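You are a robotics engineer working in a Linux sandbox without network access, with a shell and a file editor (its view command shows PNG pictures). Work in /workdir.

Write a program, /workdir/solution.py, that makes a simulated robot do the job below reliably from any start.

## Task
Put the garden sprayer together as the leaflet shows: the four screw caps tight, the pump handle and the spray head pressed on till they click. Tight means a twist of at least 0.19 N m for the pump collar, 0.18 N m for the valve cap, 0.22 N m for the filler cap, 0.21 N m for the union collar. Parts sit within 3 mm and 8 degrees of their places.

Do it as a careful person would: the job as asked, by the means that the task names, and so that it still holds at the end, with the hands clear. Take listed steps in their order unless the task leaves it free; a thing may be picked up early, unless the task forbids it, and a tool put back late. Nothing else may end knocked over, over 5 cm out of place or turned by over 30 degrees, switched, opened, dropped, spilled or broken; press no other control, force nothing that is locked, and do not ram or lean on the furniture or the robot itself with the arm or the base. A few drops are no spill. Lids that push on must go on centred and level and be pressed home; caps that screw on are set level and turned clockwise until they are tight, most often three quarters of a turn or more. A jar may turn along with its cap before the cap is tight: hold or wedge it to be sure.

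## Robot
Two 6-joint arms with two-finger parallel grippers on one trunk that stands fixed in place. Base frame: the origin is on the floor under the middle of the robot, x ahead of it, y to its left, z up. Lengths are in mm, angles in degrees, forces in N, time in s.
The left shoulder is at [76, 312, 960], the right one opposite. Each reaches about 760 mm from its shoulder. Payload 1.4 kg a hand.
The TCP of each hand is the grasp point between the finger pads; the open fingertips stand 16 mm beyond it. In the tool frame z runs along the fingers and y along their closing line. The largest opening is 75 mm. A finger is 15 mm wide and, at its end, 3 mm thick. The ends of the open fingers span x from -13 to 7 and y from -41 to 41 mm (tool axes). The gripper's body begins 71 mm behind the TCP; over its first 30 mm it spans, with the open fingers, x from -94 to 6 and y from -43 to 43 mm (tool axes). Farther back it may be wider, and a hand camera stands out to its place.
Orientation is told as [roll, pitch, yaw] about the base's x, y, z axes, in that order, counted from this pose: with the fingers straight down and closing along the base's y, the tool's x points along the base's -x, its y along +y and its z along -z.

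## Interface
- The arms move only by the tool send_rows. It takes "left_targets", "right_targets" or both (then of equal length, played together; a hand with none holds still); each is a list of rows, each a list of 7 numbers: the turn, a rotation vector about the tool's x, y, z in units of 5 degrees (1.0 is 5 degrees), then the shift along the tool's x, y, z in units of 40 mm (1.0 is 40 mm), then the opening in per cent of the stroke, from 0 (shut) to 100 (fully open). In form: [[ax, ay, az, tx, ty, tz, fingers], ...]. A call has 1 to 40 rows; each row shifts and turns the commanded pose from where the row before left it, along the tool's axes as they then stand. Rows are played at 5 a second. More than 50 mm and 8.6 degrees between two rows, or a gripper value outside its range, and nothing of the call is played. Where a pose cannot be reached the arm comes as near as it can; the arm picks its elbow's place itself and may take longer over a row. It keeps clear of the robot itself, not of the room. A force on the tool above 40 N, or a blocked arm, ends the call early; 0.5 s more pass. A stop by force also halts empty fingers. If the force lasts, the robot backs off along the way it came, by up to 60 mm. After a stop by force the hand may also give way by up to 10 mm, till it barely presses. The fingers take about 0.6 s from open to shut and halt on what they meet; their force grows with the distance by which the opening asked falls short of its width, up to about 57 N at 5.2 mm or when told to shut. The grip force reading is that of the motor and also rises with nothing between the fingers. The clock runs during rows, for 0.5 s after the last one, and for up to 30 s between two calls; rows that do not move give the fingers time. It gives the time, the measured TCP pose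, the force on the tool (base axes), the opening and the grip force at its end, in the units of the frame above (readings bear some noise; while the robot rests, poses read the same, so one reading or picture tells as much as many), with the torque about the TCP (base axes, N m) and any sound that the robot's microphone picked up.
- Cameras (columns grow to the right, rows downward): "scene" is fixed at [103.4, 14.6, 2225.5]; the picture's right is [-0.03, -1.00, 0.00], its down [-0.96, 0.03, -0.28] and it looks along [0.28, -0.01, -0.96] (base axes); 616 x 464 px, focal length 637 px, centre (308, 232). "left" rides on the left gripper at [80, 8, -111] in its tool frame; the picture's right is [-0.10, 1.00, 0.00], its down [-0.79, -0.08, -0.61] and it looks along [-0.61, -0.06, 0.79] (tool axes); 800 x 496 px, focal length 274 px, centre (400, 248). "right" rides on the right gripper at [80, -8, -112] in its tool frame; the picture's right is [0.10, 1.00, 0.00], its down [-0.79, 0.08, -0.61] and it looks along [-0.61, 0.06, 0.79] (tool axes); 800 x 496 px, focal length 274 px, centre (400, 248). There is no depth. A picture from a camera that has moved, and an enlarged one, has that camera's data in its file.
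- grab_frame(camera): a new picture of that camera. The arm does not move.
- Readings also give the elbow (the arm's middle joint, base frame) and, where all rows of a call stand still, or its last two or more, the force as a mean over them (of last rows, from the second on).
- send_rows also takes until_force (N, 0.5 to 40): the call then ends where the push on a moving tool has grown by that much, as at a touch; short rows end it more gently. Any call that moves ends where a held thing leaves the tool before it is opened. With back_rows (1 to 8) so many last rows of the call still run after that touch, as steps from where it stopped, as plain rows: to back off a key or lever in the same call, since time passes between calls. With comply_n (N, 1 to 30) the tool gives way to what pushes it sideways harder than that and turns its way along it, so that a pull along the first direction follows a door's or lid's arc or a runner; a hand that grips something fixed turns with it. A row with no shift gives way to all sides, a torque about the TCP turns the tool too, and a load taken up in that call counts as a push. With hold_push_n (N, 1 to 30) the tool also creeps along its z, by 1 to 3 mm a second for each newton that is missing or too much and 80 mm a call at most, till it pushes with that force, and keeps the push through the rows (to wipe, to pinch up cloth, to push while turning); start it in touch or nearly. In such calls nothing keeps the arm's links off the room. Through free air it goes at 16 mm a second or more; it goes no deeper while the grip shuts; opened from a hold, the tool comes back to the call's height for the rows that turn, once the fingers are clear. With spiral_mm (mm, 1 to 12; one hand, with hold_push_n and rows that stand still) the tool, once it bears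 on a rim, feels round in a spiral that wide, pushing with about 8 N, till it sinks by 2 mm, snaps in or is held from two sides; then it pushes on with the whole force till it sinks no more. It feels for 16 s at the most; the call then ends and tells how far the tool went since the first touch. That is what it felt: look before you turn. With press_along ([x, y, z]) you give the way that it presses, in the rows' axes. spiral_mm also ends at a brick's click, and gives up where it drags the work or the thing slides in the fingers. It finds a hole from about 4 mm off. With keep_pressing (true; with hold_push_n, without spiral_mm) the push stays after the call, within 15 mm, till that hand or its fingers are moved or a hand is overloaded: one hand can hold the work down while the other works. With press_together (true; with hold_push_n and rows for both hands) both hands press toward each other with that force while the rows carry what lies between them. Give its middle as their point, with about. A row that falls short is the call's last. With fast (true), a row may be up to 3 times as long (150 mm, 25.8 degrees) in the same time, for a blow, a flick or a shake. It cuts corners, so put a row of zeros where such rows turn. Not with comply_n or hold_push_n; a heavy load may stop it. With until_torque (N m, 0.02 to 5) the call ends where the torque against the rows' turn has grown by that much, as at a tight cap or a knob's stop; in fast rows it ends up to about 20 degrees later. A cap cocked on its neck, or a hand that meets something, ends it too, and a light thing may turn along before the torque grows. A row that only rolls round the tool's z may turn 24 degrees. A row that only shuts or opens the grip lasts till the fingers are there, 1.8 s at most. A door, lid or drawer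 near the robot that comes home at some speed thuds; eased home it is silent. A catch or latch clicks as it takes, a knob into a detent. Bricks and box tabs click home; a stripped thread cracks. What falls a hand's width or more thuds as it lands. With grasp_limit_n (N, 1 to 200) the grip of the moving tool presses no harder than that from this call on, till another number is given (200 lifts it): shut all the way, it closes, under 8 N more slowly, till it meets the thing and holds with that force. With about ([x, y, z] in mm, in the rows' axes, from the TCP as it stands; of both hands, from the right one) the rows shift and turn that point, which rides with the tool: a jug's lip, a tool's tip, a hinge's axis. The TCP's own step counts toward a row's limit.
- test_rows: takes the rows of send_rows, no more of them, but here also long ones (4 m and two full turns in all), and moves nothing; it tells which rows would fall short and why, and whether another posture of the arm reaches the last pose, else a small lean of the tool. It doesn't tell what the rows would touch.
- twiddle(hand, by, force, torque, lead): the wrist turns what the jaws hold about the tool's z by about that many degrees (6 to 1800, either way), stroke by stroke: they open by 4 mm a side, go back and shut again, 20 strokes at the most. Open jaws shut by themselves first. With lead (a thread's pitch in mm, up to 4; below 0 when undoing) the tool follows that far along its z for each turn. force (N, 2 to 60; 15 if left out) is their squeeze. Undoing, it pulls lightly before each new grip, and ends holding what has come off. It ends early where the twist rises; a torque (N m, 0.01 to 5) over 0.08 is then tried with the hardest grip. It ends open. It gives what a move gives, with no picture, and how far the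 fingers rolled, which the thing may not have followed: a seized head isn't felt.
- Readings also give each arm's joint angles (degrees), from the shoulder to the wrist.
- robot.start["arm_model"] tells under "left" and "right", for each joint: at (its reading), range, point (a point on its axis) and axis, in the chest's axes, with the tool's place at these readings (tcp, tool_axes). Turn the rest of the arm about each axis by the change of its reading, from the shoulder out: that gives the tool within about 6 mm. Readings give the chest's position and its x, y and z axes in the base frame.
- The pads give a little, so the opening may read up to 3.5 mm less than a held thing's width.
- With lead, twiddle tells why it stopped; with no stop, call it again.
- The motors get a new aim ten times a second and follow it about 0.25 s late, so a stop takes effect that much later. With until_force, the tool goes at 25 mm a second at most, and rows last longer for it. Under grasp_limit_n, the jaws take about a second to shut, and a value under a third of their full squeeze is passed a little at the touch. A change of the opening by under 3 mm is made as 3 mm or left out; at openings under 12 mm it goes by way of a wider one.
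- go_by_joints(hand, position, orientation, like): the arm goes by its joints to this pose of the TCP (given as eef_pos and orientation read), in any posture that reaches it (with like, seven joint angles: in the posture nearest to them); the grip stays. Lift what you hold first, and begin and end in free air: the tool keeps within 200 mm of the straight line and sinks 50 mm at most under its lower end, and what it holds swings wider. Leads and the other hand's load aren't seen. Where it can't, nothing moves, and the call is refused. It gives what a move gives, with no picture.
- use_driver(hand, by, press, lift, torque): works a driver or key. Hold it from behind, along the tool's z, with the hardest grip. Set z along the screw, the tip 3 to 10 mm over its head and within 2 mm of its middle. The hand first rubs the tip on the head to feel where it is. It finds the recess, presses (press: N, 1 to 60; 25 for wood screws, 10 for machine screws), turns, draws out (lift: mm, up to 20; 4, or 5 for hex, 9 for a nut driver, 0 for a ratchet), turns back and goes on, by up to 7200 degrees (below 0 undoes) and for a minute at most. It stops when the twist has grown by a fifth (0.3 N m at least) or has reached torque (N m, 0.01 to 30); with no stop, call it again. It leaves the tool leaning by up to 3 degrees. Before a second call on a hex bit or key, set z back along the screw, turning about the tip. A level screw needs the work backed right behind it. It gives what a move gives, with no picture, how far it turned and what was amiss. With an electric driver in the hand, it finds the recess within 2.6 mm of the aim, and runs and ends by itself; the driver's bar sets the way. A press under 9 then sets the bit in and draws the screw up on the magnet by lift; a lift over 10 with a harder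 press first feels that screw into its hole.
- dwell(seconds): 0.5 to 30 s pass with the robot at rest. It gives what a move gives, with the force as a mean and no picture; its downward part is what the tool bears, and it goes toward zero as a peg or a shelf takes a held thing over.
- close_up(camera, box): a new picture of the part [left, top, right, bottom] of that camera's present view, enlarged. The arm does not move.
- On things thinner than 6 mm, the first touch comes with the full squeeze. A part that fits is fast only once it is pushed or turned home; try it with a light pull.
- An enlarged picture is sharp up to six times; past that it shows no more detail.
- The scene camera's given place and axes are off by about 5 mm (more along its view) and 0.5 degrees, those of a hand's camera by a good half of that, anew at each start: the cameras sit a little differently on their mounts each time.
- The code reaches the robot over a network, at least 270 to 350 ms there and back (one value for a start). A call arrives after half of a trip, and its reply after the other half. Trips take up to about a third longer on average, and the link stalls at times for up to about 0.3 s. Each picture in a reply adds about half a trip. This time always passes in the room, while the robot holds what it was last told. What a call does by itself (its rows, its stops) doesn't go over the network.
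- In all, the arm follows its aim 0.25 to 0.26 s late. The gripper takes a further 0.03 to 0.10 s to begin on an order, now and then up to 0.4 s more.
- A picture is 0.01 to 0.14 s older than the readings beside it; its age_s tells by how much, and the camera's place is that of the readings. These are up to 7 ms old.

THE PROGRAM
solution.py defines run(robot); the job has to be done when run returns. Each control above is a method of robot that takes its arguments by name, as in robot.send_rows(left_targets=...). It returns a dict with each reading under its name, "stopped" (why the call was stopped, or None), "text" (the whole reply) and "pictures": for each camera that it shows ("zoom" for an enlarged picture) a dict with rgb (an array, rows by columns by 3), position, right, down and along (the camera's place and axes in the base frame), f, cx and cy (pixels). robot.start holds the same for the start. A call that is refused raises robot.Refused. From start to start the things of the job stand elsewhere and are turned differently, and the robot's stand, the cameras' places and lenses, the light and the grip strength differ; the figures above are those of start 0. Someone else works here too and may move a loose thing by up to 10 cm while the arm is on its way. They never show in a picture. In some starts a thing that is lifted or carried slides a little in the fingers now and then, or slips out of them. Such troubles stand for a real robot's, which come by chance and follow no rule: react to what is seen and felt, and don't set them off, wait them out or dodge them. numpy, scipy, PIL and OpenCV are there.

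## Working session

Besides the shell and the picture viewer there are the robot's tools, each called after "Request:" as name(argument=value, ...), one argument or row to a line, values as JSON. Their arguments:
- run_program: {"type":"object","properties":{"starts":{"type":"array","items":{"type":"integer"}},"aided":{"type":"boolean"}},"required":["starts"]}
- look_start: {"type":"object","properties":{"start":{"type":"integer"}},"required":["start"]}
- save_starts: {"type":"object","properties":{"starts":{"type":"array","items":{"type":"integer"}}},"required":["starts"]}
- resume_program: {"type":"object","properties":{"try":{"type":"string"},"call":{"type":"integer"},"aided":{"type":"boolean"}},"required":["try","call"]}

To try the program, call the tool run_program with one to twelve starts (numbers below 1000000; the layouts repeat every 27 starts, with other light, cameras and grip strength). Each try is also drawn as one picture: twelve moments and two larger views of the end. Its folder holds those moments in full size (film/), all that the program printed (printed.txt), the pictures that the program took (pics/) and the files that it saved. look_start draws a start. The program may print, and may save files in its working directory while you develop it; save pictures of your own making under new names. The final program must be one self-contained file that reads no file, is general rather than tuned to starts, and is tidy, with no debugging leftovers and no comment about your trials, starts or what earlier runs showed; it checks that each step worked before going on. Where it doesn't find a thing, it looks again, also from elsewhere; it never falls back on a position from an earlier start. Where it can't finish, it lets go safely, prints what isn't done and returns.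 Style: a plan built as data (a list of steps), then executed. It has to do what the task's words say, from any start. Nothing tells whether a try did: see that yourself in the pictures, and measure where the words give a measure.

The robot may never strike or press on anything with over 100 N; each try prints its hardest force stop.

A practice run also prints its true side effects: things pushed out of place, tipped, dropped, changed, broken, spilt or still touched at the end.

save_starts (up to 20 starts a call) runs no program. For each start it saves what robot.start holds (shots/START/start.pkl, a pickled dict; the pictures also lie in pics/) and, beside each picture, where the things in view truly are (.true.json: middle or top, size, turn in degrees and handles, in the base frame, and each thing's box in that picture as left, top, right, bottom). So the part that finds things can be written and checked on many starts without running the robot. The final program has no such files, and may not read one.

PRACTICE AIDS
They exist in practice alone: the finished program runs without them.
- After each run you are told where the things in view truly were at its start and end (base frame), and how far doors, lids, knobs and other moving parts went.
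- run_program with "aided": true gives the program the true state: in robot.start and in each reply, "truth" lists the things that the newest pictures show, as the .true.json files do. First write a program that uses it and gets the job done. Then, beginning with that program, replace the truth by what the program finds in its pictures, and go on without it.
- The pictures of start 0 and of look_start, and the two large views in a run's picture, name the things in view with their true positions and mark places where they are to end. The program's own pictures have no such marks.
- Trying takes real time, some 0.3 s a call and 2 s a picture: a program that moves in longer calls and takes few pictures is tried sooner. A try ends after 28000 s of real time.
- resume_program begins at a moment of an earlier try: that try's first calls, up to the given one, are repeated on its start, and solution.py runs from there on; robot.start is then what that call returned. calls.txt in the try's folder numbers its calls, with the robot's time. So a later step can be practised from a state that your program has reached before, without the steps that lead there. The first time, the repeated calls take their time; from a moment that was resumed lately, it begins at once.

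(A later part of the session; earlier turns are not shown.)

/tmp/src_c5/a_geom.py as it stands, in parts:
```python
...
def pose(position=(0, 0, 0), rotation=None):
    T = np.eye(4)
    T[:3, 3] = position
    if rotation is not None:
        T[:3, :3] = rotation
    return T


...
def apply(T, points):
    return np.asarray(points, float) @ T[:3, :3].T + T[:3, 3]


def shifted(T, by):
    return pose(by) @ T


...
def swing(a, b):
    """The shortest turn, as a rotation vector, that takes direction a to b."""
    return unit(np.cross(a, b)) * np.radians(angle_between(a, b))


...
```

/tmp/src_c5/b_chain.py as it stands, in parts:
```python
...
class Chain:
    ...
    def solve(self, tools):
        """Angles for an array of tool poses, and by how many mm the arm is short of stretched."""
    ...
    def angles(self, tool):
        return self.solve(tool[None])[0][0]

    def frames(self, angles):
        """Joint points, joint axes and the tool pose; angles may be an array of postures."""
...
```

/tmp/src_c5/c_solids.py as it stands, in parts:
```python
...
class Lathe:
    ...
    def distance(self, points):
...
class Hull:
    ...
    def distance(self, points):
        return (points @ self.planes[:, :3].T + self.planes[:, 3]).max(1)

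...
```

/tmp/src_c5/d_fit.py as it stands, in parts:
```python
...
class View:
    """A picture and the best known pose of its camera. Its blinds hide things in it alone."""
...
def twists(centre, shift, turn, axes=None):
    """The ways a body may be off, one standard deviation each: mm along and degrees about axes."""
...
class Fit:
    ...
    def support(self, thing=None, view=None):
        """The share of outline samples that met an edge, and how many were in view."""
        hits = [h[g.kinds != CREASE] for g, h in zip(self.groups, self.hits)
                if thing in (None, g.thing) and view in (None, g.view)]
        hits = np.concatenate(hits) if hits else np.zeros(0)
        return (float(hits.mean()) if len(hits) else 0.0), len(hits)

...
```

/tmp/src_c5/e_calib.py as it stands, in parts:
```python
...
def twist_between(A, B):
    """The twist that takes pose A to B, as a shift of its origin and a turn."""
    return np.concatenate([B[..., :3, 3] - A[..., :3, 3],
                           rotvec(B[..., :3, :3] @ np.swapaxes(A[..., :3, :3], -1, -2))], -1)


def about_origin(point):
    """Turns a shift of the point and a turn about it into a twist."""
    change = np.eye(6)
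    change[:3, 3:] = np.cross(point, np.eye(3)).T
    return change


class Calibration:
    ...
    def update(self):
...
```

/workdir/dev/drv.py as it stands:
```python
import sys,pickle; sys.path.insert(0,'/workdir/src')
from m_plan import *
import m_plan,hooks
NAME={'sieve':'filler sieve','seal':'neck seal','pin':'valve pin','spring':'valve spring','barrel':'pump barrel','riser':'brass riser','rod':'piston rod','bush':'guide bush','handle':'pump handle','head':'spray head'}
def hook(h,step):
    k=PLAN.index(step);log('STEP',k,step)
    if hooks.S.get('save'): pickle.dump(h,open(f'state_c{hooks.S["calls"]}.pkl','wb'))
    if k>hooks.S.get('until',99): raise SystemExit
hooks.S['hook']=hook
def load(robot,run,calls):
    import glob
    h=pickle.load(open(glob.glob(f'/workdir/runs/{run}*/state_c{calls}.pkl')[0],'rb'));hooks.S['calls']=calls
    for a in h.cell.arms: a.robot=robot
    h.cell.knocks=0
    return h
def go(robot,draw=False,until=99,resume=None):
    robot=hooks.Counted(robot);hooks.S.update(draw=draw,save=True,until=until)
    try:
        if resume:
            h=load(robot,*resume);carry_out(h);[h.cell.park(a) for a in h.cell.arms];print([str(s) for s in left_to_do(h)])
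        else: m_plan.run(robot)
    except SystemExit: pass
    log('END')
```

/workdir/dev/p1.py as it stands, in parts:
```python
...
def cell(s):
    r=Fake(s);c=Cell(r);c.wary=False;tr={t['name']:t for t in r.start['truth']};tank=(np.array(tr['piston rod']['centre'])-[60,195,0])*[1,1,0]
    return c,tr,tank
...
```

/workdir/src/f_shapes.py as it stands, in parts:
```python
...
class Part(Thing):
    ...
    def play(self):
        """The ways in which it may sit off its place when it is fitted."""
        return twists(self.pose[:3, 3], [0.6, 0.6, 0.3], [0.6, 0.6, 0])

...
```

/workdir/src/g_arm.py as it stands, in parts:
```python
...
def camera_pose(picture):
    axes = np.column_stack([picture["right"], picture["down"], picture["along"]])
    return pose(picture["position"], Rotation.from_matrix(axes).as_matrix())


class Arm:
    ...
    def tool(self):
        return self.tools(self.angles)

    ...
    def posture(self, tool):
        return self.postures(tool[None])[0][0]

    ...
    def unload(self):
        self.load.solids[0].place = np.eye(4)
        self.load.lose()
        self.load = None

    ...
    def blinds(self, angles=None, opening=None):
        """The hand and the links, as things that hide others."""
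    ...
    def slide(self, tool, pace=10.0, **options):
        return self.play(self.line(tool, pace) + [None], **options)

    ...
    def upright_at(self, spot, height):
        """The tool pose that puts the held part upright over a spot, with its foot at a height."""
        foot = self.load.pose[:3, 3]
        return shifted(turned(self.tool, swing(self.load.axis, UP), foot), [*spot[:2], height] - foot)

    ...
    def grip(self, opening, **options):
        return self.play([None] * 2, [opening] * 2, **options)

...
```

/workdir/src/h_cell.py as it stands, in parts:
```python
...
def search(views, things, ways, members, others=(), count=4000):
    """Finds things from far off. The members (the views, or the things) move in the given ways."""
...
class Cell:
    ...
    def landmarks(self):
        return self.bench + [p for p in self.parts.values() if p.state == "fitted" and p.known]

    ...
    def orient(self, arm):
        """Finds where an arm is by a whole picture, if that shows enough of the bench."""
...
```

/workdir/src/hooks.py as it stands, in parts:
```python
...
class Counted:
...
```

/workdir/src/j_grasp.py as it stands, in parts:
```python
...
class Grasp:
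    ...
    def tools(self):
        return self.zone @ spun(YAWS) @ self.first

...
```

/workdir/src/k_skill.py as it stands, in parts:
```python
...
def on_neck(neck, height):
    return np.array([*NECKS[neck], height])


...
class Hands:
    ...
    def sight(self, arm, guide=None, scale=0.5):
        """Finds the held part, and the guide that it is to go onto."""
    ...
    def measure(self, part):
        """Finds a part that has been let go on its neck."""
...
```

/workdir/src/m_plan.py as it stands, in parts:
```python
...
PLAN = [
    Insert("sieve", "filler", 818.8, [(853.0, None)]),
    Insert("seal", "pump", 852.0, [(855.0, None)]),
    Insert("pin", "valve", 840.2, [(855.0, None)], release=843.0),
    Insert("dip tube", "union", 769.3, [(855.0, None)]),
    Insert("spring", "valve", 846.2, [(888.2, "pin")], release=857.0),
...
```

```bash
cd /workdir; cat > dev/flex.py <<'E'
import sys,json,os; sys.path.insert(0,'/workdir/dev')
from drv import *
os.chdir('/tmp')
h=pickle.load(open('/workdir/runs/027_start2/state_c896.pkl','rb'));cell=h.cell;arm=cell.arms[1]
def pic(f):
    p=json.load(open(f+'.json'));p['rgb']=cv2.imread(f+'.png')[...,::-1].copy();return p
mount0=arm.calibration.given_mount
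for f in sys.argv[1:]:
    p=pic('/workdir/runs/'+f);told=camera_pose(p)@inv(mount0);q=arm.chain.angles(told)
    arm.angles=q;view=View(p,arm.camera,arm.blinds())
    for b in view.blinds:
        eye=apply(inv(b.pose),view.eye[None]);b.solids=[s for s in b.solids if s.distance(eye)[0]>15]
    c0=view.pose
    J=np.stack([twist_between(c0,arm.tools(q+0.01*e)@arm.mount)/0.01 for e in np.eye(6)],1)
    ways=about_origin(view.eye)@J*[.2,1,1,2,.5,.3]
    search([view],cell.landmarks(),ways,[view])
    fit=cell.fit([view],[([view],np.hstack([ways/3,twists(view.eye,1,.2)]))],(5,3,1.5,1))
    d=twist_between(c0,view.pose)
    print(f,q,fit.support(),d*[1,1,1,57,57,57],'dq',np.linalg.solve(J,d),'foot',(view.pose@inv(arm.mount)@arm.in_hand)[:3,3],(c0@inv(arm.mount)@arm.in_hand)[:3,3])
E
python dev/flex.py 027_start2/pics/963_zoom 027_start2/pics/974_zoom 028_start2/pics/977_right 028_start2/pics/979_zoom 028_start2/pics/981_zoom; ls runs/026_start2/pics | sort -n | head -20 | tr '\n' ' '
```

```text
027_start2/pics/963_zoom [ 12.55  23.13 102.38 -17.16 -11.42   6.72] (0.8424962852897474, 673) [-1.04  1.2  -0.2  -0.04  0.19  0.18] dq [ 0.2  -0.05  0.06  0.19 -0.02  0.01] foot [  0.78 -75.37 923.52] [  1.75 -77.01 924.17]
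027_start2/pics/974_zoom [ 13.61  24.54 103.01 -19.47 -14.75   7.73] (0.8418803418803419, 702) [-1.22  0.53  0.12 -0.02  0.03  0.04] dq [ 0.12 -0.19  0.25 -0.02 -0.08  0.02] foot [  0.29 -75.43 916.13] [  1.5  -76.07 916.08]
028_start2/pics/977_right [ 13.05  26.03 105.84 -23.35 -12.14   6.72] (0.7980198019801981, 505) [ 5.85  0.79  5.91  0.38 -1.79 -0.15] dq [-0.06 -0.37 -0.43 -1.04 -0.09 -0.01] foot [  0.35 -75.45 906.6 ] [ -4.69 -75.7  896.39]
028_start2/pics/979_zoom [ 13.05  26.03 105.83 -23.34 -12.13   6.73] (0.8338461538461538, 650) [ 5.83  0.92  6.2   0.4  -1.71 -0.21] dq [-0.06 -0.4  -0.52 -0.84 -0.14  0.05] foot [  0.37 -75.46 906.68] [ -4.69 -75.7  896.37]
028_start2/pics/981_zoom [ 13.06  26.02 105.85 -23.34 -12.14   6.73] (0.8465045592705167, 658) [ 5.92  1.03  6.24  0.43 -1.69 -0.26] dq [-0.05 -0.38 -0.57 -0.78 -0.18  0.11] foot [  0.38 -75.49 906.67] [ -4.79 -75.7  896.37]
944_right.json 944_right.png 945_zoom.json 945_zoom.png 948_zoom.json 948_zoom.png 954_right.json 954_right.png 956_left.json 956_left.png 957_zoom.json 957_zoom.png 958_zoom.json 958_zoom.png 960_zoom.json 960_zoom.png 961_zoom.json 961_zoom.png 963_zoom.json 963_zoom.png 
```

```bash
cd /workdir; cat > solution.py <<'E'
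import sys; sys.path.insert(0,'/workdir/dev')
from drv import *
GIVE=np.array([0.11,0.105,0.145,4.65,4.65,4.65]);FLEX=np.array([.04,.045,.07,.24,.24,.1])
def jac(arm,point):
    p,a,t=arm.chain.frames(arm.motors)
    point=apply(t@inv(arm.tool),point)
    return np.hstack([np.cross(a,point-p)/1000,a])
def flex(arm):
    tau=jac(arm,arm.tool[:3,3])@np.r_[arm.force,arm.moment]
    arm.angles=arm.motors+FLEX*tau;arm.load.pose=arm.tool@arm.in_hand
    return tau
def note(arm,tag):
    tau=flex(arm)
    log(tag,'foot',arm.load.pose[:3,3]-on_neck('union',0),'lean',np.degrees(swing(arm.load.axis,UP))[:2],'F',arm.force,'M',arm.moment,'err',arm.aim-arm.motors,'tau',tau)
def run(robot):
    robot=hooks.Counted(robot);hooks.S.update(draw=True)
    hands=load(robot,'027',896);cell=hands.cell;arm=cell.arms[1];part=arm.load
    spot=PLAN[17].spot(cell,'riser')
    arm.slide(arm.upright_at(spot,917),2.0,touching=True);note(arm,917)
    arm.grip(0,grasp_limit_n=200)
    start=arm.upright_at(spot,917);steer=np.zeros(6);rest=np.zeros(3)
    for force in list(np.arange(1,28,1.))+[28,28,28,24,20,16,12,8,5,2,0,0]:
        goal=pose([*(start[:2,3]+steer[:2]),arm.tool[2,3]-0.3*(force>0)],rot(steer[3:])@start[:3,:3])
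        halted=arm.play([arm.posture(goal)-(GIVE+FLEX)*(jac(arm,part.pose[:3,3])[:,2]*force),None],touching=True)
        note(arm,force)
        side=arm.force[:2];steer[:2]+=0.15*(side-np.clip(side,-1.5,1.5))
        steer[3:]+=0.4*twist_between(arm.tool,start)[3:]
        log('    steer',steer*[1,1,1,57,57,57])
        if halted: break
    cell.orient(arm);hands.sight(arm)
    arm.unload();arm.grip(40);arm.slide(shifted(arm.tool,-45*arm.tool[:3,2]),7.);cell.orient(arm)
    part.state='loose';hands.measure(part)
E
```

```text
(no output)
```

Request:
resume_program(
  try="027_start2",
  call=896,
)

```text
start 2: the program ran to its end; ended at 2131 s after 34 calls; force stops 0; side effects: none; picture: runs/029_start2/film.png
truly, at the start (base frame, mm): neck seal middle [390.0, 118.0, 768.0], turned -114.0 degrees; pump barrel middle [722.0, 182.0, 808.0], turned -117.0 degrees; piston rod middle [660.0, 62.0, 832.0], turned -90.0 degrees; guide bush middle [519.0, 36.0, 770.0], turned 161.0 degrees; valve pin middle [448.0, 127.0, 786.0], turned -22.0 degrees; valve spring middle [408.0, 25.0, 772.0], turned 131.0 degrees; filler sieve middle [409.0, -188.0, 783.0], turned 19.0 degrees; dip tube middle [660.0, -323.0, 811.0], turned -90.0 degrees; brass riser middle [480.0, -118.0, 793.0], turned -87.0 degrees; pump collar middle [575.0, 132.0, 783.0], turned -90.0 degrees; pump handle middle [477.0, 184.0, 777.0], turned 94.0 degrees; valve cap middle [464.0, 35.0, 775.0], turned 100.0 degrees; filler cap middle [467.0, -249.0, 774.0], turned 2.0 degrees; union collar middle [497.0, -348.0, 778.0], turned 42.0 degrees; spray head middle [396.0, -311.0, 773.0], turned 68.0 degrees; sprayer tank middle [600.0, -133.0, 809.0], turned -90.0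 degrees
truly, at the end (base frame, mm): piston rod middle [602.0, -132.0, 854.0], turned -103.0 degrees; guide bush middle [602.0, -132.0, 873.0], turned 149.0 degrees; valve pin middle [643.0, -57.0, 864.0], turned -48.0 degrees; brass riser middle [601.0, -208.0, 889.0], turned -105.0 degrees; pump collar middle [601.0, -133.0, 865.0], turned -114.0 degrees; pump handle middle [477.0, 184.0, 777.0], turned 94.0 degrees; valve cap middle [643.0, -57.0, 857.0], turned 65.0 degrees; filler cap middle [571.0, -57.0, 854.0], turned 15.0 degrees; union collar middle [601.0, -209.0, 860.0], turned 40.0 degrees; spray head middle [614.0, -186.0, 923.0], turned 60.0 degrees; sprayer tank middle [601.0, -133.0, 809.0], turned -90.0 degrees; garden sprayer board middle [645.0, -133.0, 773.0], turned -90.0 degrees; leaflet middle [802.0, -133.0, 895.0], turned -90.0 degrees
```

```bash
cd /workdir; grep -v steer runs/029_start2/log.txt | cut -c1-230; grep steer runs/029_start2/log.txt | awk 'NR%5==0'
```

```text
[   4   0 c897] 917 foot [  0.46   1.82 918.03] lean [-0.07  0.46] F [-1.4  0.7  1.8] M [0.06 0.03 0.06] err [-0.04  0.31  0.   -0.72 -0.53 -0.41] tau [ 0.56 -0.89 -0.4  -0.23  0.19  0.07]
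[   9   0 c899] 1.0 foot [  0.28   0.3  917.69] lean [-0.11  0.48] F [1.  0.1 0.7] M [ 0.01 -0.03  0.02] err [-0.2   0.15 -0.35  1.93  0.51  0.1 ] tau [-0.02 -0.42 -0.59 -0.3   0.02  0.01]
[  11   0 c900] 2.0 foot [  0.1    2.37 917.61] lean [-0.13  0.49] F [ 0.9 -0.1  1.9] M [ 0.05 -0.03 -0.04] err [-0.1   0.39 -0.44  3.36  0.52  0.17] tau [-0.18 -1.05 -1.05 -0.54 -0.07  0.06]
[  13   0 c901] 3.0 foot [  0.93   0.2  917.92] lean [-0.11  0.23] F [3.1 0.9 2.2] M [-0.02 -0.08 -0.01] err [-0.09  0.45 -0.21  4.1   0.36  0.16] tau [ 0.19 -1.31 -1.85 -0.92  0.08  0.03]
[  15   0 c902] 4.0 foot [ -0.11   1.76 916.81] lean [ 0.09 -0.27] F [ 0.8 -1.5  2.7] M [ 0.01 -0.06  0.03] err [-0.07  0.53 -0.04  4.73  0.02  0.12] tau [-0.84 -1.48 -1.29 -0.68 -0.26 -0.06]
[  18   0 c903] 5.0 foot [  0.49  -0.35 917.45] lean [-0.03  0.14] F [2.2 0.  6.1] M [-0.02 -0.04 -0.02] err [-0.13  0.68  0.05  5.8   0.65  0.12] tau [-0.22 -3.26 -3.12 -1.57 -0.11 -0.  ]
[  20   0 c904] 6.0 foot [ -0.1    1.6  917.13] lean [0.08 0.03] F [ 1.  -0.2  6.5] M [ 0.01 -0.12 -0.07] err [-0.02  0.7   0.01  6.99  0.61 -0.37] tau [-0.27 -3.52 -3.04 -1.6  -0.18  0.03]
[  23   0 c905] 7.0 foot [  0.35  -0.79 915.6 ] lean [-0.14 -0.2 ] F [-0.5  0.4  7.8] M [-0.05 -0.06 -0.02] err [0.02 0.62 0.19 7.87 0.47 0.54] tau [ 0.24 -4.08 -3.13 -1.64 -0.04 -0.01]
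[  25   0 c906] 8.0 foot [ -0.9    2.19 911.75] lean [ 0.05 -0.6 ] F [5.1 1.2 6.4] M [ 0.03 -0.07 -0.01] err [-0.01  0.58  0.28  8.4   0.56 -0.54] tau [ 0.15 -3.58 -4.14 -2.05  0.08  0.1 ]
[  28   0 c907] 9.0 foot [ -0.48  -1.36 908.98] lean [ 0.31 -0.82] F [-5.7  0.  12. ] M [ 0.03 -0.04 -0.05] err [ 0.04  0.85  0.73  8.36 -0.07 -0.35] tau [ 0.46 -6.02 -3.35 -1.86 -0.1   0.06]
[  30   0 c908] 10.0 foot [ -0.46   0.24 908.82] lean [ 0.13 -0.05] F [-3.5 -1.1 13.5] M [ 0.02 -0.04 -0.02] err [0.13 1.05 0.76 9.51 0.71 0.1 ] tau [-0.28 -6.86 -4.47 -2.43 -0.29 -0.  ]
[  32   0 c909] 11.0 foot [ -0.34   1.38 909.09] lean [0.03 0.27] F [-0.7 -0.2 13.1] M [-0.06 -0.07 -0.03] err [-0.    1.05  0.74 10.99  0.9   0.06] tau [-0.07 -6.79 -5.14 -2.72 -0.21 -0.03]
[  34   0 c910] 12.0 foot [ -0.48  -0.78 908.32] lean [0.07 0.17] F [-2.   0.3 12.7] M [-0.03 -0.06 -0.03] err [-0.04  1.09  0.64 12.42  0.79  0.23] tau [ 0.31 -6.53 -4.65 -2.49 -0.09  0.02]
[  36   0 c911] 13.0 foot [ -0.     2.19 909.22] lean [-0.16  0.25] F [-2.3 -0.7 16.7] M [-0.03 -0.04  0.01] err [-0.09  1.1   0.91 13.13  1.06  0.51] tau [-0.15 -8.55 -6.08 -3.23 -0.26 -0.03]
[  38   0 c912] 14.0 foot [  0.01  -0.8  908.77] lean [-0.09  0.2 ] F [ 0.1  1.1 14.7] M [ 0.01 -0.11 -0.04] err [-0.    1.1   0.74 14.59  0.94 -0.48] tau [ 0.53 -7.71 -6.13 -3.23 -0.    0.1 ]
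[  41   0 c913] 15.0 foot [ -0.9    1.05 907.34] lean [0.1  0.05] F [ 0.   1.  15.5] M [ 0.05 -0.13 -0.01] err [ 0.06  1.12  0.66 15.71  1.09 -0.37] tau [ 0.52 -8.13 -6.43 -3.4   0.01  0.12]
[  43   0 c914] 16.0 foot [ -1.48  -0.95 905.89] lean [ 0.16 -0.26] F [-3.4  0.4 17.4] M [-0.06 -0.1  -0.05] err [ 0.09  1.35  0.78 16.23  1.11  0.12] tau [ 0.47 -8.88 -6.13 -3.31 -0.15  0.01]
[  45   0 c915] 17.0 foot [ -1.51   2.08 905.41] lean [ 0.09 -0.07] F [ 0.4 -0.5 18.5] M [-0.01 -0.11  0.07] err [-0.12  1.38  0.97 16.96  1.28  0.09] tau [-0.23 -9.62 -7.57 -3.98 -0.22 -0.03]
[  47   0 c916]   TEXT heard: snap
[  47   0 c916] 18.0 foot [ -1.18  -0.77 902.53] lean [ 0.05 -0.35] F [ 4.9  0.5 16.5] M [-0.06 -0.07 -0.05] err [-0.06  1.24  1.06 17.88  1.08  0.1 ] tau [-0.23 -8.79 -8.04 -4.09 -0.2   0.01]
[  49   0 c917] 19.0 foot [ -1.25   0.86 900.4 ] lean [ 0.1  -0.66] F [ 1.9 -0.2 20.1] M [-0.02 -0.1  -0.02] err [ 0.05  1.46  1.47 17.72  1.2   0.09] tau [ -0.3  -10.51  -8.58  -4.46  -0.29   0.01]
[  51   0 c918] 20.0 foot [ -2.14   2.01 897.74] lean [ 0.02 -0.33] F [ 3.8  0.1 18.4] M [-0.07 -0.05  0.  ] err [-0.06  1.62  1.23 19.04  1.19  0.16] tau [-0.3  -9.68 -8.38 -4.31 -0.24 -0.03]
[  53   0 c919] 21.0 foot [ -0.83  -0.34 897.62] lean [ 0.01 -0.15] F [-5.2 -0.1 25.8] M [-0.04 -0.13  0.01] err [-0.05  1.84  1.53 19.59  1.09  0.17] tau [  0.42 -13.04  -8.75  -4.81  -0.24  -0.01]
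[  55   0 c920] 22.0 foot [ -1.55   1.95 897.88] lean [-0.13  0.52] F [ 4.  -0.6 21.8] M [-0.05 -0.05  0.05] err [-0.03  1.91  1.09 21.7   1.18  0.12] tau [ -0.63 -11.43  -9.71  -5.04  -0.33  -0.05]
[  58   0 c921]   TEXT stopped in row 2 (right hand): the arm was blocked; the commanded pose is now the measured one
[  61   0 c922] 23.0 foot [  1.1   -0.22 903.85] lean [-0.33  1.78] F [-6.  -0.4  8. ] M [-0.01  0.1  -0.03] err [-0.11  0.14  0.03 -0.63 -0.18  0.14] tau [ 0.3  -3.8  -1.45 -0.95 -0.1  -0.  ]
[  62   1 c923]   orient right (0.8326612903225806, 496) (1.1297730367556613, 0.2698379608633043)
[  62   1 c923]   pic 1 
[  66   2 c925]   pic 2 
[  66   2 c925]   sight (0.927536231884058, 138) None off [ -0.26   0.74 902.86] guide None lean [-0.3   1.19] F [-6.  -0.4  8. ] hand [7.03 0.03 9.55]
[  72   2 c928]   orient right (0.7915869980879541, 523) (0.83499564108441, 0.20568114783920993)
[  72   2 c928]   pic 3 
[  74   3 c930]   pic 4 
[  74   3 c930]   measure head (0.9211822660098522, 203) [ -0.05   0.84 903.05] 1.01 59.69
[  18   0 c903]     steer [ 0.35  0.    0.   -0.12  0.43  0.06]
[  30   0 c908]     steer [-0.04  0.    0.    0.06 -0.22 -0.07]
[  41   0 c913]     steer [-0.24  0.    0.    0.03  0.15 -0.05]
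[  51   0 c918]     steer [ 0.39  0.    0.    0.2  -0.51 -0.18]
```

```bash
cd /workdir; cat dev/ed.py; cat src/i_find.py
```

```text
def sub(f,a,b,n=1):
    f='/workdir/'+f;s=open(f).read(); assert a in s,(f,a); open(f,'w').write(s.replace(a,b,n))
def cut(f,a,b,new):
    f='/workdir/'+f;s=open(f).read();i=s.index(a);j=s.index(b,i) if b else len(s);open(f,'w').write(s[:i]+new+s[j:])
from h_cell import *

# --------------------------------------------------------------------------------------
# Finding the loose parts
# --------------------------------------------------------------------------------------

# Middle and spread of each colour, as the logarithms of red to green, blue to green and
# brightness, counted from those of the board.
TINTS = {
    "blue": ((-0.63, 1.0, -0.8), (0.35, 0.4, 9)), "green": ((-0.98, -0.4, -0.8), (0.35, 0.4, 9)),
    "red": ((1.2, 0.13, -0.7), (0.45, 0.2, 9)), "orange": ((0.6, -0.33, 0), (0.24, 0.28, 9)),
    "yellow": ((0.03, -0.8, 0), (0.15, 0.32, 0.7)), "brass": ((0.2, -0.75, -0.6), (0.22, 0.33, 1.0)),
    "black": ((-0.16, 0.28, -1.8), (0.2, 0.18, 0.75)), "white": ((-0.15, 0.2, 0.55), (0.12, 0.14, 0.6)),
    "grey": ((-0.13, 0.21, -0.35), (0.12, 0.12, 0.5)), "steel": ((-0.13, 0.2, -0.3), (0.16, 0.18, 1.1)),
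}


def shades(colours):
    logs = np.log(colours + 8)
    return np.stack([logs[..., 0] - logs[..., 1], logs[..., 2] - logs[..., 1], logs.mean(-1)], -1)


def tinted(shade, colour):
    middle, spread = TINTS[colour]
    return np.minimum(1.5 * np.exp(-0.5 * np.sum(((shade - middle) / spread) ** 2, -1)), 1).astype(np.float32)


def oddness(shade, usual):
    return 1 - np.exp(-0.5 * np.sum(((shade - usual) / (0.12, 0.12, 0.35)) ** 2, -1))


def glitter(view):
    """How far each pixel lies among edges of all directions, as on bright wire."""
    corners = cv2.cornerMinEigenVal(np.log(view.smooth(0.8).mean(2) + 25), 9)
    return corners / (corners + 0.004)


class Ground:
    """The bench's top as a grid of cells."""

    PITCH = 3.0

    def __init__(self, bench):
        xs, ys = np.arange(-243, 240, self.PITCH), np.arange(-480, 481, self.PITCH)
        self.shape = len(xs), len(ys)
        self.points = np.stack(np.meshgrid(xs, ys, [TABLE], indexing="ij"), -1).reshape(-1, 3)
        for level in (BOARD, 771.0, 779.5, 785.0, TANK_TOP - 0.5):
            below = self.points * [1, 1, 0] + UP * (level - 0.5)
            self.points[np.any([thing.distance(below, 1.0) < 0 for thing in bench], axis=0), 2] = level
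        above = self.points + 4 * UP
        self.open = np.all([thing.distance(above, 3.0) > 2 for thing in bench], axis=0)

    def blur(self, values, sigma):
        grid = np.asarray(values, np.float32).reshape(*self.shape, -1)
        return cv2.GaussianBlur(grid, (0, 0), sigma / self.PITCH).reshape(np.shape(values))

    def near(self, spot, radius):
        return np.linalg.norm(self.points[:, :2] - spot[:2], axis=1) < radius

    def under(self, part, margin):
        """The cells on which a part lies."""
        cells = self.near(part.centre, part.size + margin)
        cells[cells] = cdist(self.points[cells, :2], apply(part.pose, part.skin)[:, :2]).min(1) < margin
        return cells


class Survey:
    """What some views show of the ground, and the parts that lie on it."""

    def __init__(self, ground, things):
        self.ground, self.things, self.views, self.boards = ground, things, [], []
        self.cover = np.zeros(len(ground.points))
        self.tints = {colour: np.zeros(len(ground.points)) for colour in TINTS}

    def add(self, view):
        ground = self.ground
        points = ground.points + 4 * UP
        seen = ground.open & view.sees(points, self.things)
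        pixels = view.project(points)[0]
        shade = shades(sample(view.smooth(0.8), pixels))
        board = seen & (ground.points[:, 2] == BOARD)
        if board.sum() > 300:
            self.boards.append(np.median(shade[board], 0))
        elif self.boards:
            self.boards.append(self.boards[-1])
        else:
            return
        shade -= self.boards[-1]
        odd = np.zeros(len(points))
        for level in np.unique(ground.points[seen, 2]):
            cells = seen & (ground.points[:, 2] == level)
            usual = np.median(shade[cells], 0)
            for sigma in (60, 25):
                alike = cells * (1 - oddness(shade, usual))
                usual = ground.blur(shade * alike[:, None], sigma) / (ground.blur(alike, sigma)[:, None] + 1e-6)
            odd += cells * oddness(shade, usual)
        sight = view.eye - points
        weight = seen * np.minimum(view.f / np.linalg.norm(sight, axis=1) / 1.3, 1) * np.minimum(unit(sight)[:, 2] / 0.6, 1)
        self.cover += weight
        for colour, total in self.tints.items():
            cue = sample(glitter(view), view.project(points + 4 * UP)[0]) if colour == "steel" else odd
            total += weight * cue * tinted(shade, colour)
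        view.forget()
        self.views.append(view)

    def spots(self, part, taken, count):
        """The places that look most like the part's colour and size."""
        sigma = max(5.0, part.size / 3.5)
        signs = self.tints[COLOURS[part.name]] / (self.cover + 0.3) * ~taken
        left, spots = self.ground.blur(signs, sigma) * self.ground.open, []
        least = max(0.3 * left.max(), 0.03)
        while len(spots) < count and left.max() > least:
            spot = self.ground.points[np.argmax(left)].copy()
            for _ in range(3):
                cells = self.ground.near(spot, part.size + 5)
                spot[:2] = np.average(self.ground.points[cells, :2], 0, signs[cells] ** 2 + 1e-9)
            left[self.ground.near(self.ground.points[np.argmax(left)], 1.2 * part.size + 8)] = 0
            spots.append(spot)
        return spots

    def closely(self, part, point):
        """Whether two of the views are close ones of a part at a point."""
        return sum(view.shows(view.project(point)[0]) and view.f / np.linalg.norm(view.eye - point)
                   > 0.7 * view.size[1] / (3 * part.size + 70) for view in self.views) > 1

    def views_of(self, part, spot, middle):
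        """The sharpest views of a spot, cut round a middle; they heed the edges beside the part's colour."""
        around = spot + np.array([[0, 0, 10], [8, 0, 8], [-8, 0, 8], [0, 8, 8], [0, -8, 8], [0, 0, 20]])
        worth = [view.sees(around, self.things).mean() * view.f / np.linalg.norm(view.eye - spot) for view in self.views]
        views, colour = [], COLOURS[part.name]
        for i in [i for i in np.argsort(worth)[::-1][:4] if worth[i] > 0.5]:
            view = self.views[i].cut(middle, 1.7 * part.size + 25)
            shade = shades(view.smooth(0.8))
            view.tint = tinted(shade - self.boards[i], colour)
            if colour == "steel":
                view.tint = cv2.blur(view.tint, (7, 7)) * glitter(view) ** 2
            elif colour in ("white", "grey"):
                usual = cv2.medianBlur(cv2.resize(view.rgb, (48, 48), interpolation=cv2.INTER_AREA), 21)
                usual = shades(cv2.resize(usual, tuple(view.size)).astype(np.float32))
                view.tint *= np.sqrt(oddness(shade, usual))
            view.tint = cv2.blur(cv2.morphologyEx(view.tint, cv2.MORPH_CLOSE, np.ones((5, 5))), (3, 3))
            view.heed = 0.15 + cv2.blur(cv2.dilate(view.tint, np.ones((9, 9))), (5, 5))
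            views.append(view)
        return views

    def filling(self, part, spot, views, rest, uneven):
        """Poses near a way of resting at a spot in which the part lies best within its colour."""
        random, count = np.random.default_rng(0), 2500
        points = part.outposts - part.middle
        lean = uneven * 0.3 * random.normal(size=(count, 3)) * [1, 1, 0] * (random.random((count, 1)) < 0.7)
        turns = rot(lean) @ rot(np.outer(random.uniform(0, 2 * np.pi, count), UP)) @ rest
        middles = spot + (3 + part.size / 4) * random.normal(size=(count, 3)) * [1, 1, 0]
        middles[:, 2] = (random.choice(self.ground.points[self.ground.near(spot, part.size), 2], count)
                         - (turns[:, 2] @ points.T).min(1))
        for keep, jitter in ((120, 1.0), (40, 0.5), (40, 0.0)):
            placed = points @ np.swapaxes(turns, 1, 2) + middles[:, None]
            scores = sum(np.mean(np.where(view.shows(pixels), sample(view.tint, pixels), 0.4), 1)
                         for view in views for pixels in [view.project(placed)[0]])
            best = np.argsort(-scores)[:keep]
            if jitter:
                best, noise = np.repeat(best, 1600 // keep), jitter * random.normal(size=(2, 1600 // keep * keep, 3))
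                turns = rot(noise[0] * [0.07 * uneven, 0.07 * uneven, 0.1]) @ turns[best]
                middles = middles[best] + noise[1] * [2, 2, 1.5 * uneven]
        return [(scores[i] / len(views), pose(middles[i] - turns[i] @ part.middle, turns[i])) for i in best]

    def guesses(self, part, spot, views, uneven):
        """The likeliest poses, unlike each other, in which the part can rest near a spot."""
        def unlike(found, count, apart):
            kept, used = [], 2 if part.round else slice(3)
            for score, place in sorted(found, key=lambda f: -f[0]):
                if all(np.linalg.norm(place[:3, used] - other[:3, used]) > apart for _, other in kept):
                    kept.append((score, place))
            return kept[:count]

        span = np.arange(-2, 3) * 1.5
        shifts = np.array([pose([x, y, z]) for x in span for y in span for z in span[1:4]])
        found = []
        for rest in part.rests:
            for filled, place in unlike(self.filling(part, spot, views, rest, uneven), 4, 0.2):
                lying = part.round and abs(place[2, 2]) < 0.6
                for part.pose in [place] + ([turned(place, np.pi * UP, apply(place, part.middle))] if lying else []):
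                    edges = [Edges(view, part, (), 5, 60) for view in views]
                    scores = sum(likeness(e.view, [e], shifts, 2.5) for e in edges if len(e)) + np.zeros(len(shifts))
                    found.append((filled + 2 * scores.max() / len(views), shifts[np.argmax(scores)] @ part.pose))
        return [place for _, place in unlike(found, 5, 0.3)]

    def judge(self, part, place, views, rough):
        """Fits a part from a pose near its own, and weighs what the views show of it."""
        part.pose, eyes = place, [view.pose for view in views]
        Fit(views, [part], [([part], twists(part.centre, 2, 6 if rough else 3))], (4, 2), self.things, 5)
        cameras = [([view], twists(view.eye, 0.4, 0.05)) for view in views]
        fit = Fit(views, [part], [([part], twists(part.centre, 1.5, 2))] + cameras, (1.5,), self.things, 5)
        skin, colours = apply(part.pose, part.outposts), [np.zeros(1)]
        for view, before in zip(views, eyes):
            colours.append(sample(view.tint, view.project(skin)[0])[view.sees(skin, self.things)])
            view.pose = before
        colour = float(np.concatenate(colours).mean())
        evidence = sum(np.sum((hits - part.crispness + 0.1) * g.depth / g.view.f) for g, hits in zip(fit.groups, fit.hits))
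        sharp = [unit(part.centre - view.eye) for view in views if fit.support(view=view)[1] > 15
                 and part.size * view.f / np.linalg.norm(part.centre - view.eye) > 21]
        parallax = max((angle_between(a, b) for a in sharp for b in sharp), default=0)
        return Finding(part, part.pose, evidence * colour ** 2, fit.support()[0] - part.crispness, colour, parallax)

    def findings(self, part, expected, spots):
        """What speaks for the part being in the expected poses or, failing that, at the spots."""
        findings = []
        for place in expected:
            middle, top = apply(place, part.middle), apply(place, part.outposts)[:, 2].max()
            views = self.views_of(part, np.array([*middle[:2], top - 8]), middle)
            findings += [self.judge(part, place, views, True)] if views else []
        for spot in spots:
            if any(finding.sure for finding in findings):
                break
            views = self.views_of(part, spot, spot + UP * part.size / 2)
            uneven = np.ptp(self.ground.points[self.ground.near(spot, part.size + 4), 2]) > 1
            for place in self.guesses(part, spot, views, uneven) if views else ():
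                findings.append(self.judge(part, place, views, uneven))
        return findings


class Finding(namedtuple("Finding", "part pose evidence surplus colour parallax")):
    """A pose that a part may have. The surplus is the share of its outline seen beyond what is needed."""

    @property
    def fair(self):
        return self.surplus > 0.06 and self.colour > 0.33 and self.evidence > 0 and self.parallax > 12

    @property
    def sure(self):
        return self.surplus > 0.26 and self.colour > 0.45 and self.parallax > 20


class Finder:
    """Looks for the lost parts with the hands' cameras."""

    def __init__(self, cell):
        self.cell, self.ground = cell, Ground(cell.bench)

    def lost(self):
        return [part for part in self.cell.parts.values() if part.state == "lost"]

    def search(self, wanted, views=()):
        """While parts are missing, the arms keep well above the bench."""
        before = {part: part.centre for part in wanted if part.placed}
        for arm in self.cell.arms:
            self.cell.park(arm)
        self.cell.wary = True
        try:
            self.look_for(wanted, views)
        finally:
            self.cell.wary = False
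        for part, centre in before.items():
            part.trusted = np.linalg.norm(part.centre - centre) < 3

    def expected(self, part):
        """Where a part was last, and where it may have been put."""
        places = [part.pose] * part.placed + [pose(STANDS[name]) for name in STANDS if name == part.name]
        return places + [pose(part.home[:3, 3], rot(swing(part.axis, UP)) @ part.pose[:3, :3])] * bool(part.placed and part.near_home())

    def look_for(self, wanted, views):
        """Looks first where the wanted parts were last, then round there, then all over the bench."""
        cell, ground = self.cell, self.ground
        survey, inspected = Survey(ground, cell.things()), []
        for view in views:
            survey.add(view)
        last = {part: self.expected(part) for part in self.lost()}
        for part in (part for part in wanted if part.placed):
            spot = ground.points[np.argmin(np.linalg.norm((ground.points - part.centre)[:, :2], axis=1))]
            self.inspect(survey, part, apply(part.home, UP * part.height) if part.near_home() else spot + UP * min(part.size / 2, 15))
        self.accept(survey, last, 0, inspected)
        x, y, _ = ground.points.T
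        bench = (x < 185) & (np.abs(y) < 410)
        around = np.any([ground.near(part.centre, 135) if part.placed else bench for part in wanted], axis=0)
        for region, cover in ((around, 1.3), (bench, 1.3), (ground.open, 2.6)):
            if all(part.state != "lost" for part in wanted):
                return
            self.sweep(survey, region * np.maximum(cover - survey.cover, 0), cover)
            self.accept(survey, last, 3, inspected)
            for part in wanted * 3:
                spots = survey.spots(part, self.taken(inspected, part), 1) if part.state == "lost" else []
                for spot in spots:
                    self.inspect(survey, part, spot + UP * min(part.size / 2, 15))
                    inspected.append((part, spot))
                    self.accept(survey, last, 0, inspected)

    def scan(self, survey, target, field, earlier):
        arm = self.cell.arms[int(target[1] < 0)]
        for arm in (arm, self.cell.other(arm)):
            try:
                return survey.add(self.cell.scan(arm, target, field, earlier))
            except Trouble as trouble:
                log("scan", trouble)  #D
                self.cell.park(arm)

    def sweep(self, survey, need, cover):
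        """Takes views of the ground where it has been seen least."""
        need = need * self.ground.open
        for _ in range(10):
            lack = self.ground.blur(np.minimum(need, np.maximum(cover - survey.cover, 0)), 35)
            target = self.ground.points[np.argmax(lack * self.ground.open)]
            if lack.max() < 0.12:
                return
            log("sweep", target, lack.max())  #D
            earlier = [view for view in survey.views if view.sees(target[None] + 9 * UP, survey.things)[0]]
            self.scan(survey, target + 12 * UP, 320, earlier)
            need = need * np.where(self.ground.near(target, 70), 0.4, 1)

    def inspect(self, survey, part, target):
        """Takes two close views of a place."""
        log("inspect", part.name, target)  #D
        first = len(survey.views)
        for _ in range(2):
            self.scan(survey, target, 3 * part.size + 70, survey.views[first:])

    def taken(self, inspected=(), part=None):
        """The cells on which known parts lie, or where a part has been looked for in vain."""
        cells = [self.ground.under(p, 7) for p in self.cell.parts.values() if p.state == "loose"]
        cells += [self.ground.near(spot, part.size + 8) for p, spot in inspected if p is part]
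        return np.any(cells + [~self.ground.open], axis=0)

    def accept(self, survey, last, count, inspected):
        """Takes the best findings for true, while they are sure or have been seen from near."""
        while True:
            findings, taken, before = [], self.taken(), len(self.lost())
            for part in self.lost():
                place = part.pose
                spots = [spot for p, spot in inspected[-1:] if COLOURS[p.name] == COLOURS[part.name]]
                findings += survey.findings(part, last[part], spots + survey.spots(part, taken, count))
                part.pose = place
            claimed = []
            for finding in sorted(findings, key=lambda f: -f.evidence):
                part, centre = finding.part, apply(finding.pose, finding.part.middle)
                rivals = [other for other in claimed if other[0] is part or np.linalg.norm(other[1] - centre) < 15]
                claimed += [] if rivals else [(part, centre)]
                closely = survey.closely(part, centre)
                if not rivals: log("  finding", part.name, centre, angle_between(finding.pose[:3, 2], UP), np.array(finding[2:]), closely)  #D
                if not rivals and (finding.sure or finding.fair and closely) and not self.clashes(part, finding.pose):
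                    part.pose, part.state, part.placed = self.settled(part, finding.pose), "loose", True
                    survey.things.append(part)
            if len(self.lost()) in (0, before):
                return

    def clashes(self, part, place):
        """Whether a part in this pose would lie deep inside another or under the table."""
        skin = apply(place, part.skin)
        return skin[:, 2].min() < TABLE - 4 or any(
            np.mean(other.distance(skin, 3.0) < 1.5) > 0.3 for other in self.cell.parts.values() if other.state == "loose")

    def settled(self, part, place):
        """A pose as found, made to lie on the ground where that is level."""
        part.pose = place
        if part.reversible and part.axis[2] < 0:
            part.pose = part.reversed(place)
        levels = self.ground.points[self.ground.under(part, 3), 2]
        if len(levels) and np.ptp(levels) < 1 and part.round:
            for rest in part.rests:
                wanted = unit(part.axis * [1, 1, 0]) * np.sqrt(max(1 - rest[2, 2] ** 2, 0)) + UP * rest[2, 2]
                laid = part.laid(rot(swing(part.axis, wanted)) @ part.pose[:3, :3], np.array([*part.centre[:2], levels[0]]))
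                if angle_between(part.axis, wanted) < 7 and abs(apply(laid, part.middle)[2] - part.centre[2]) < 3:
                    return laid
        return part.pose
```

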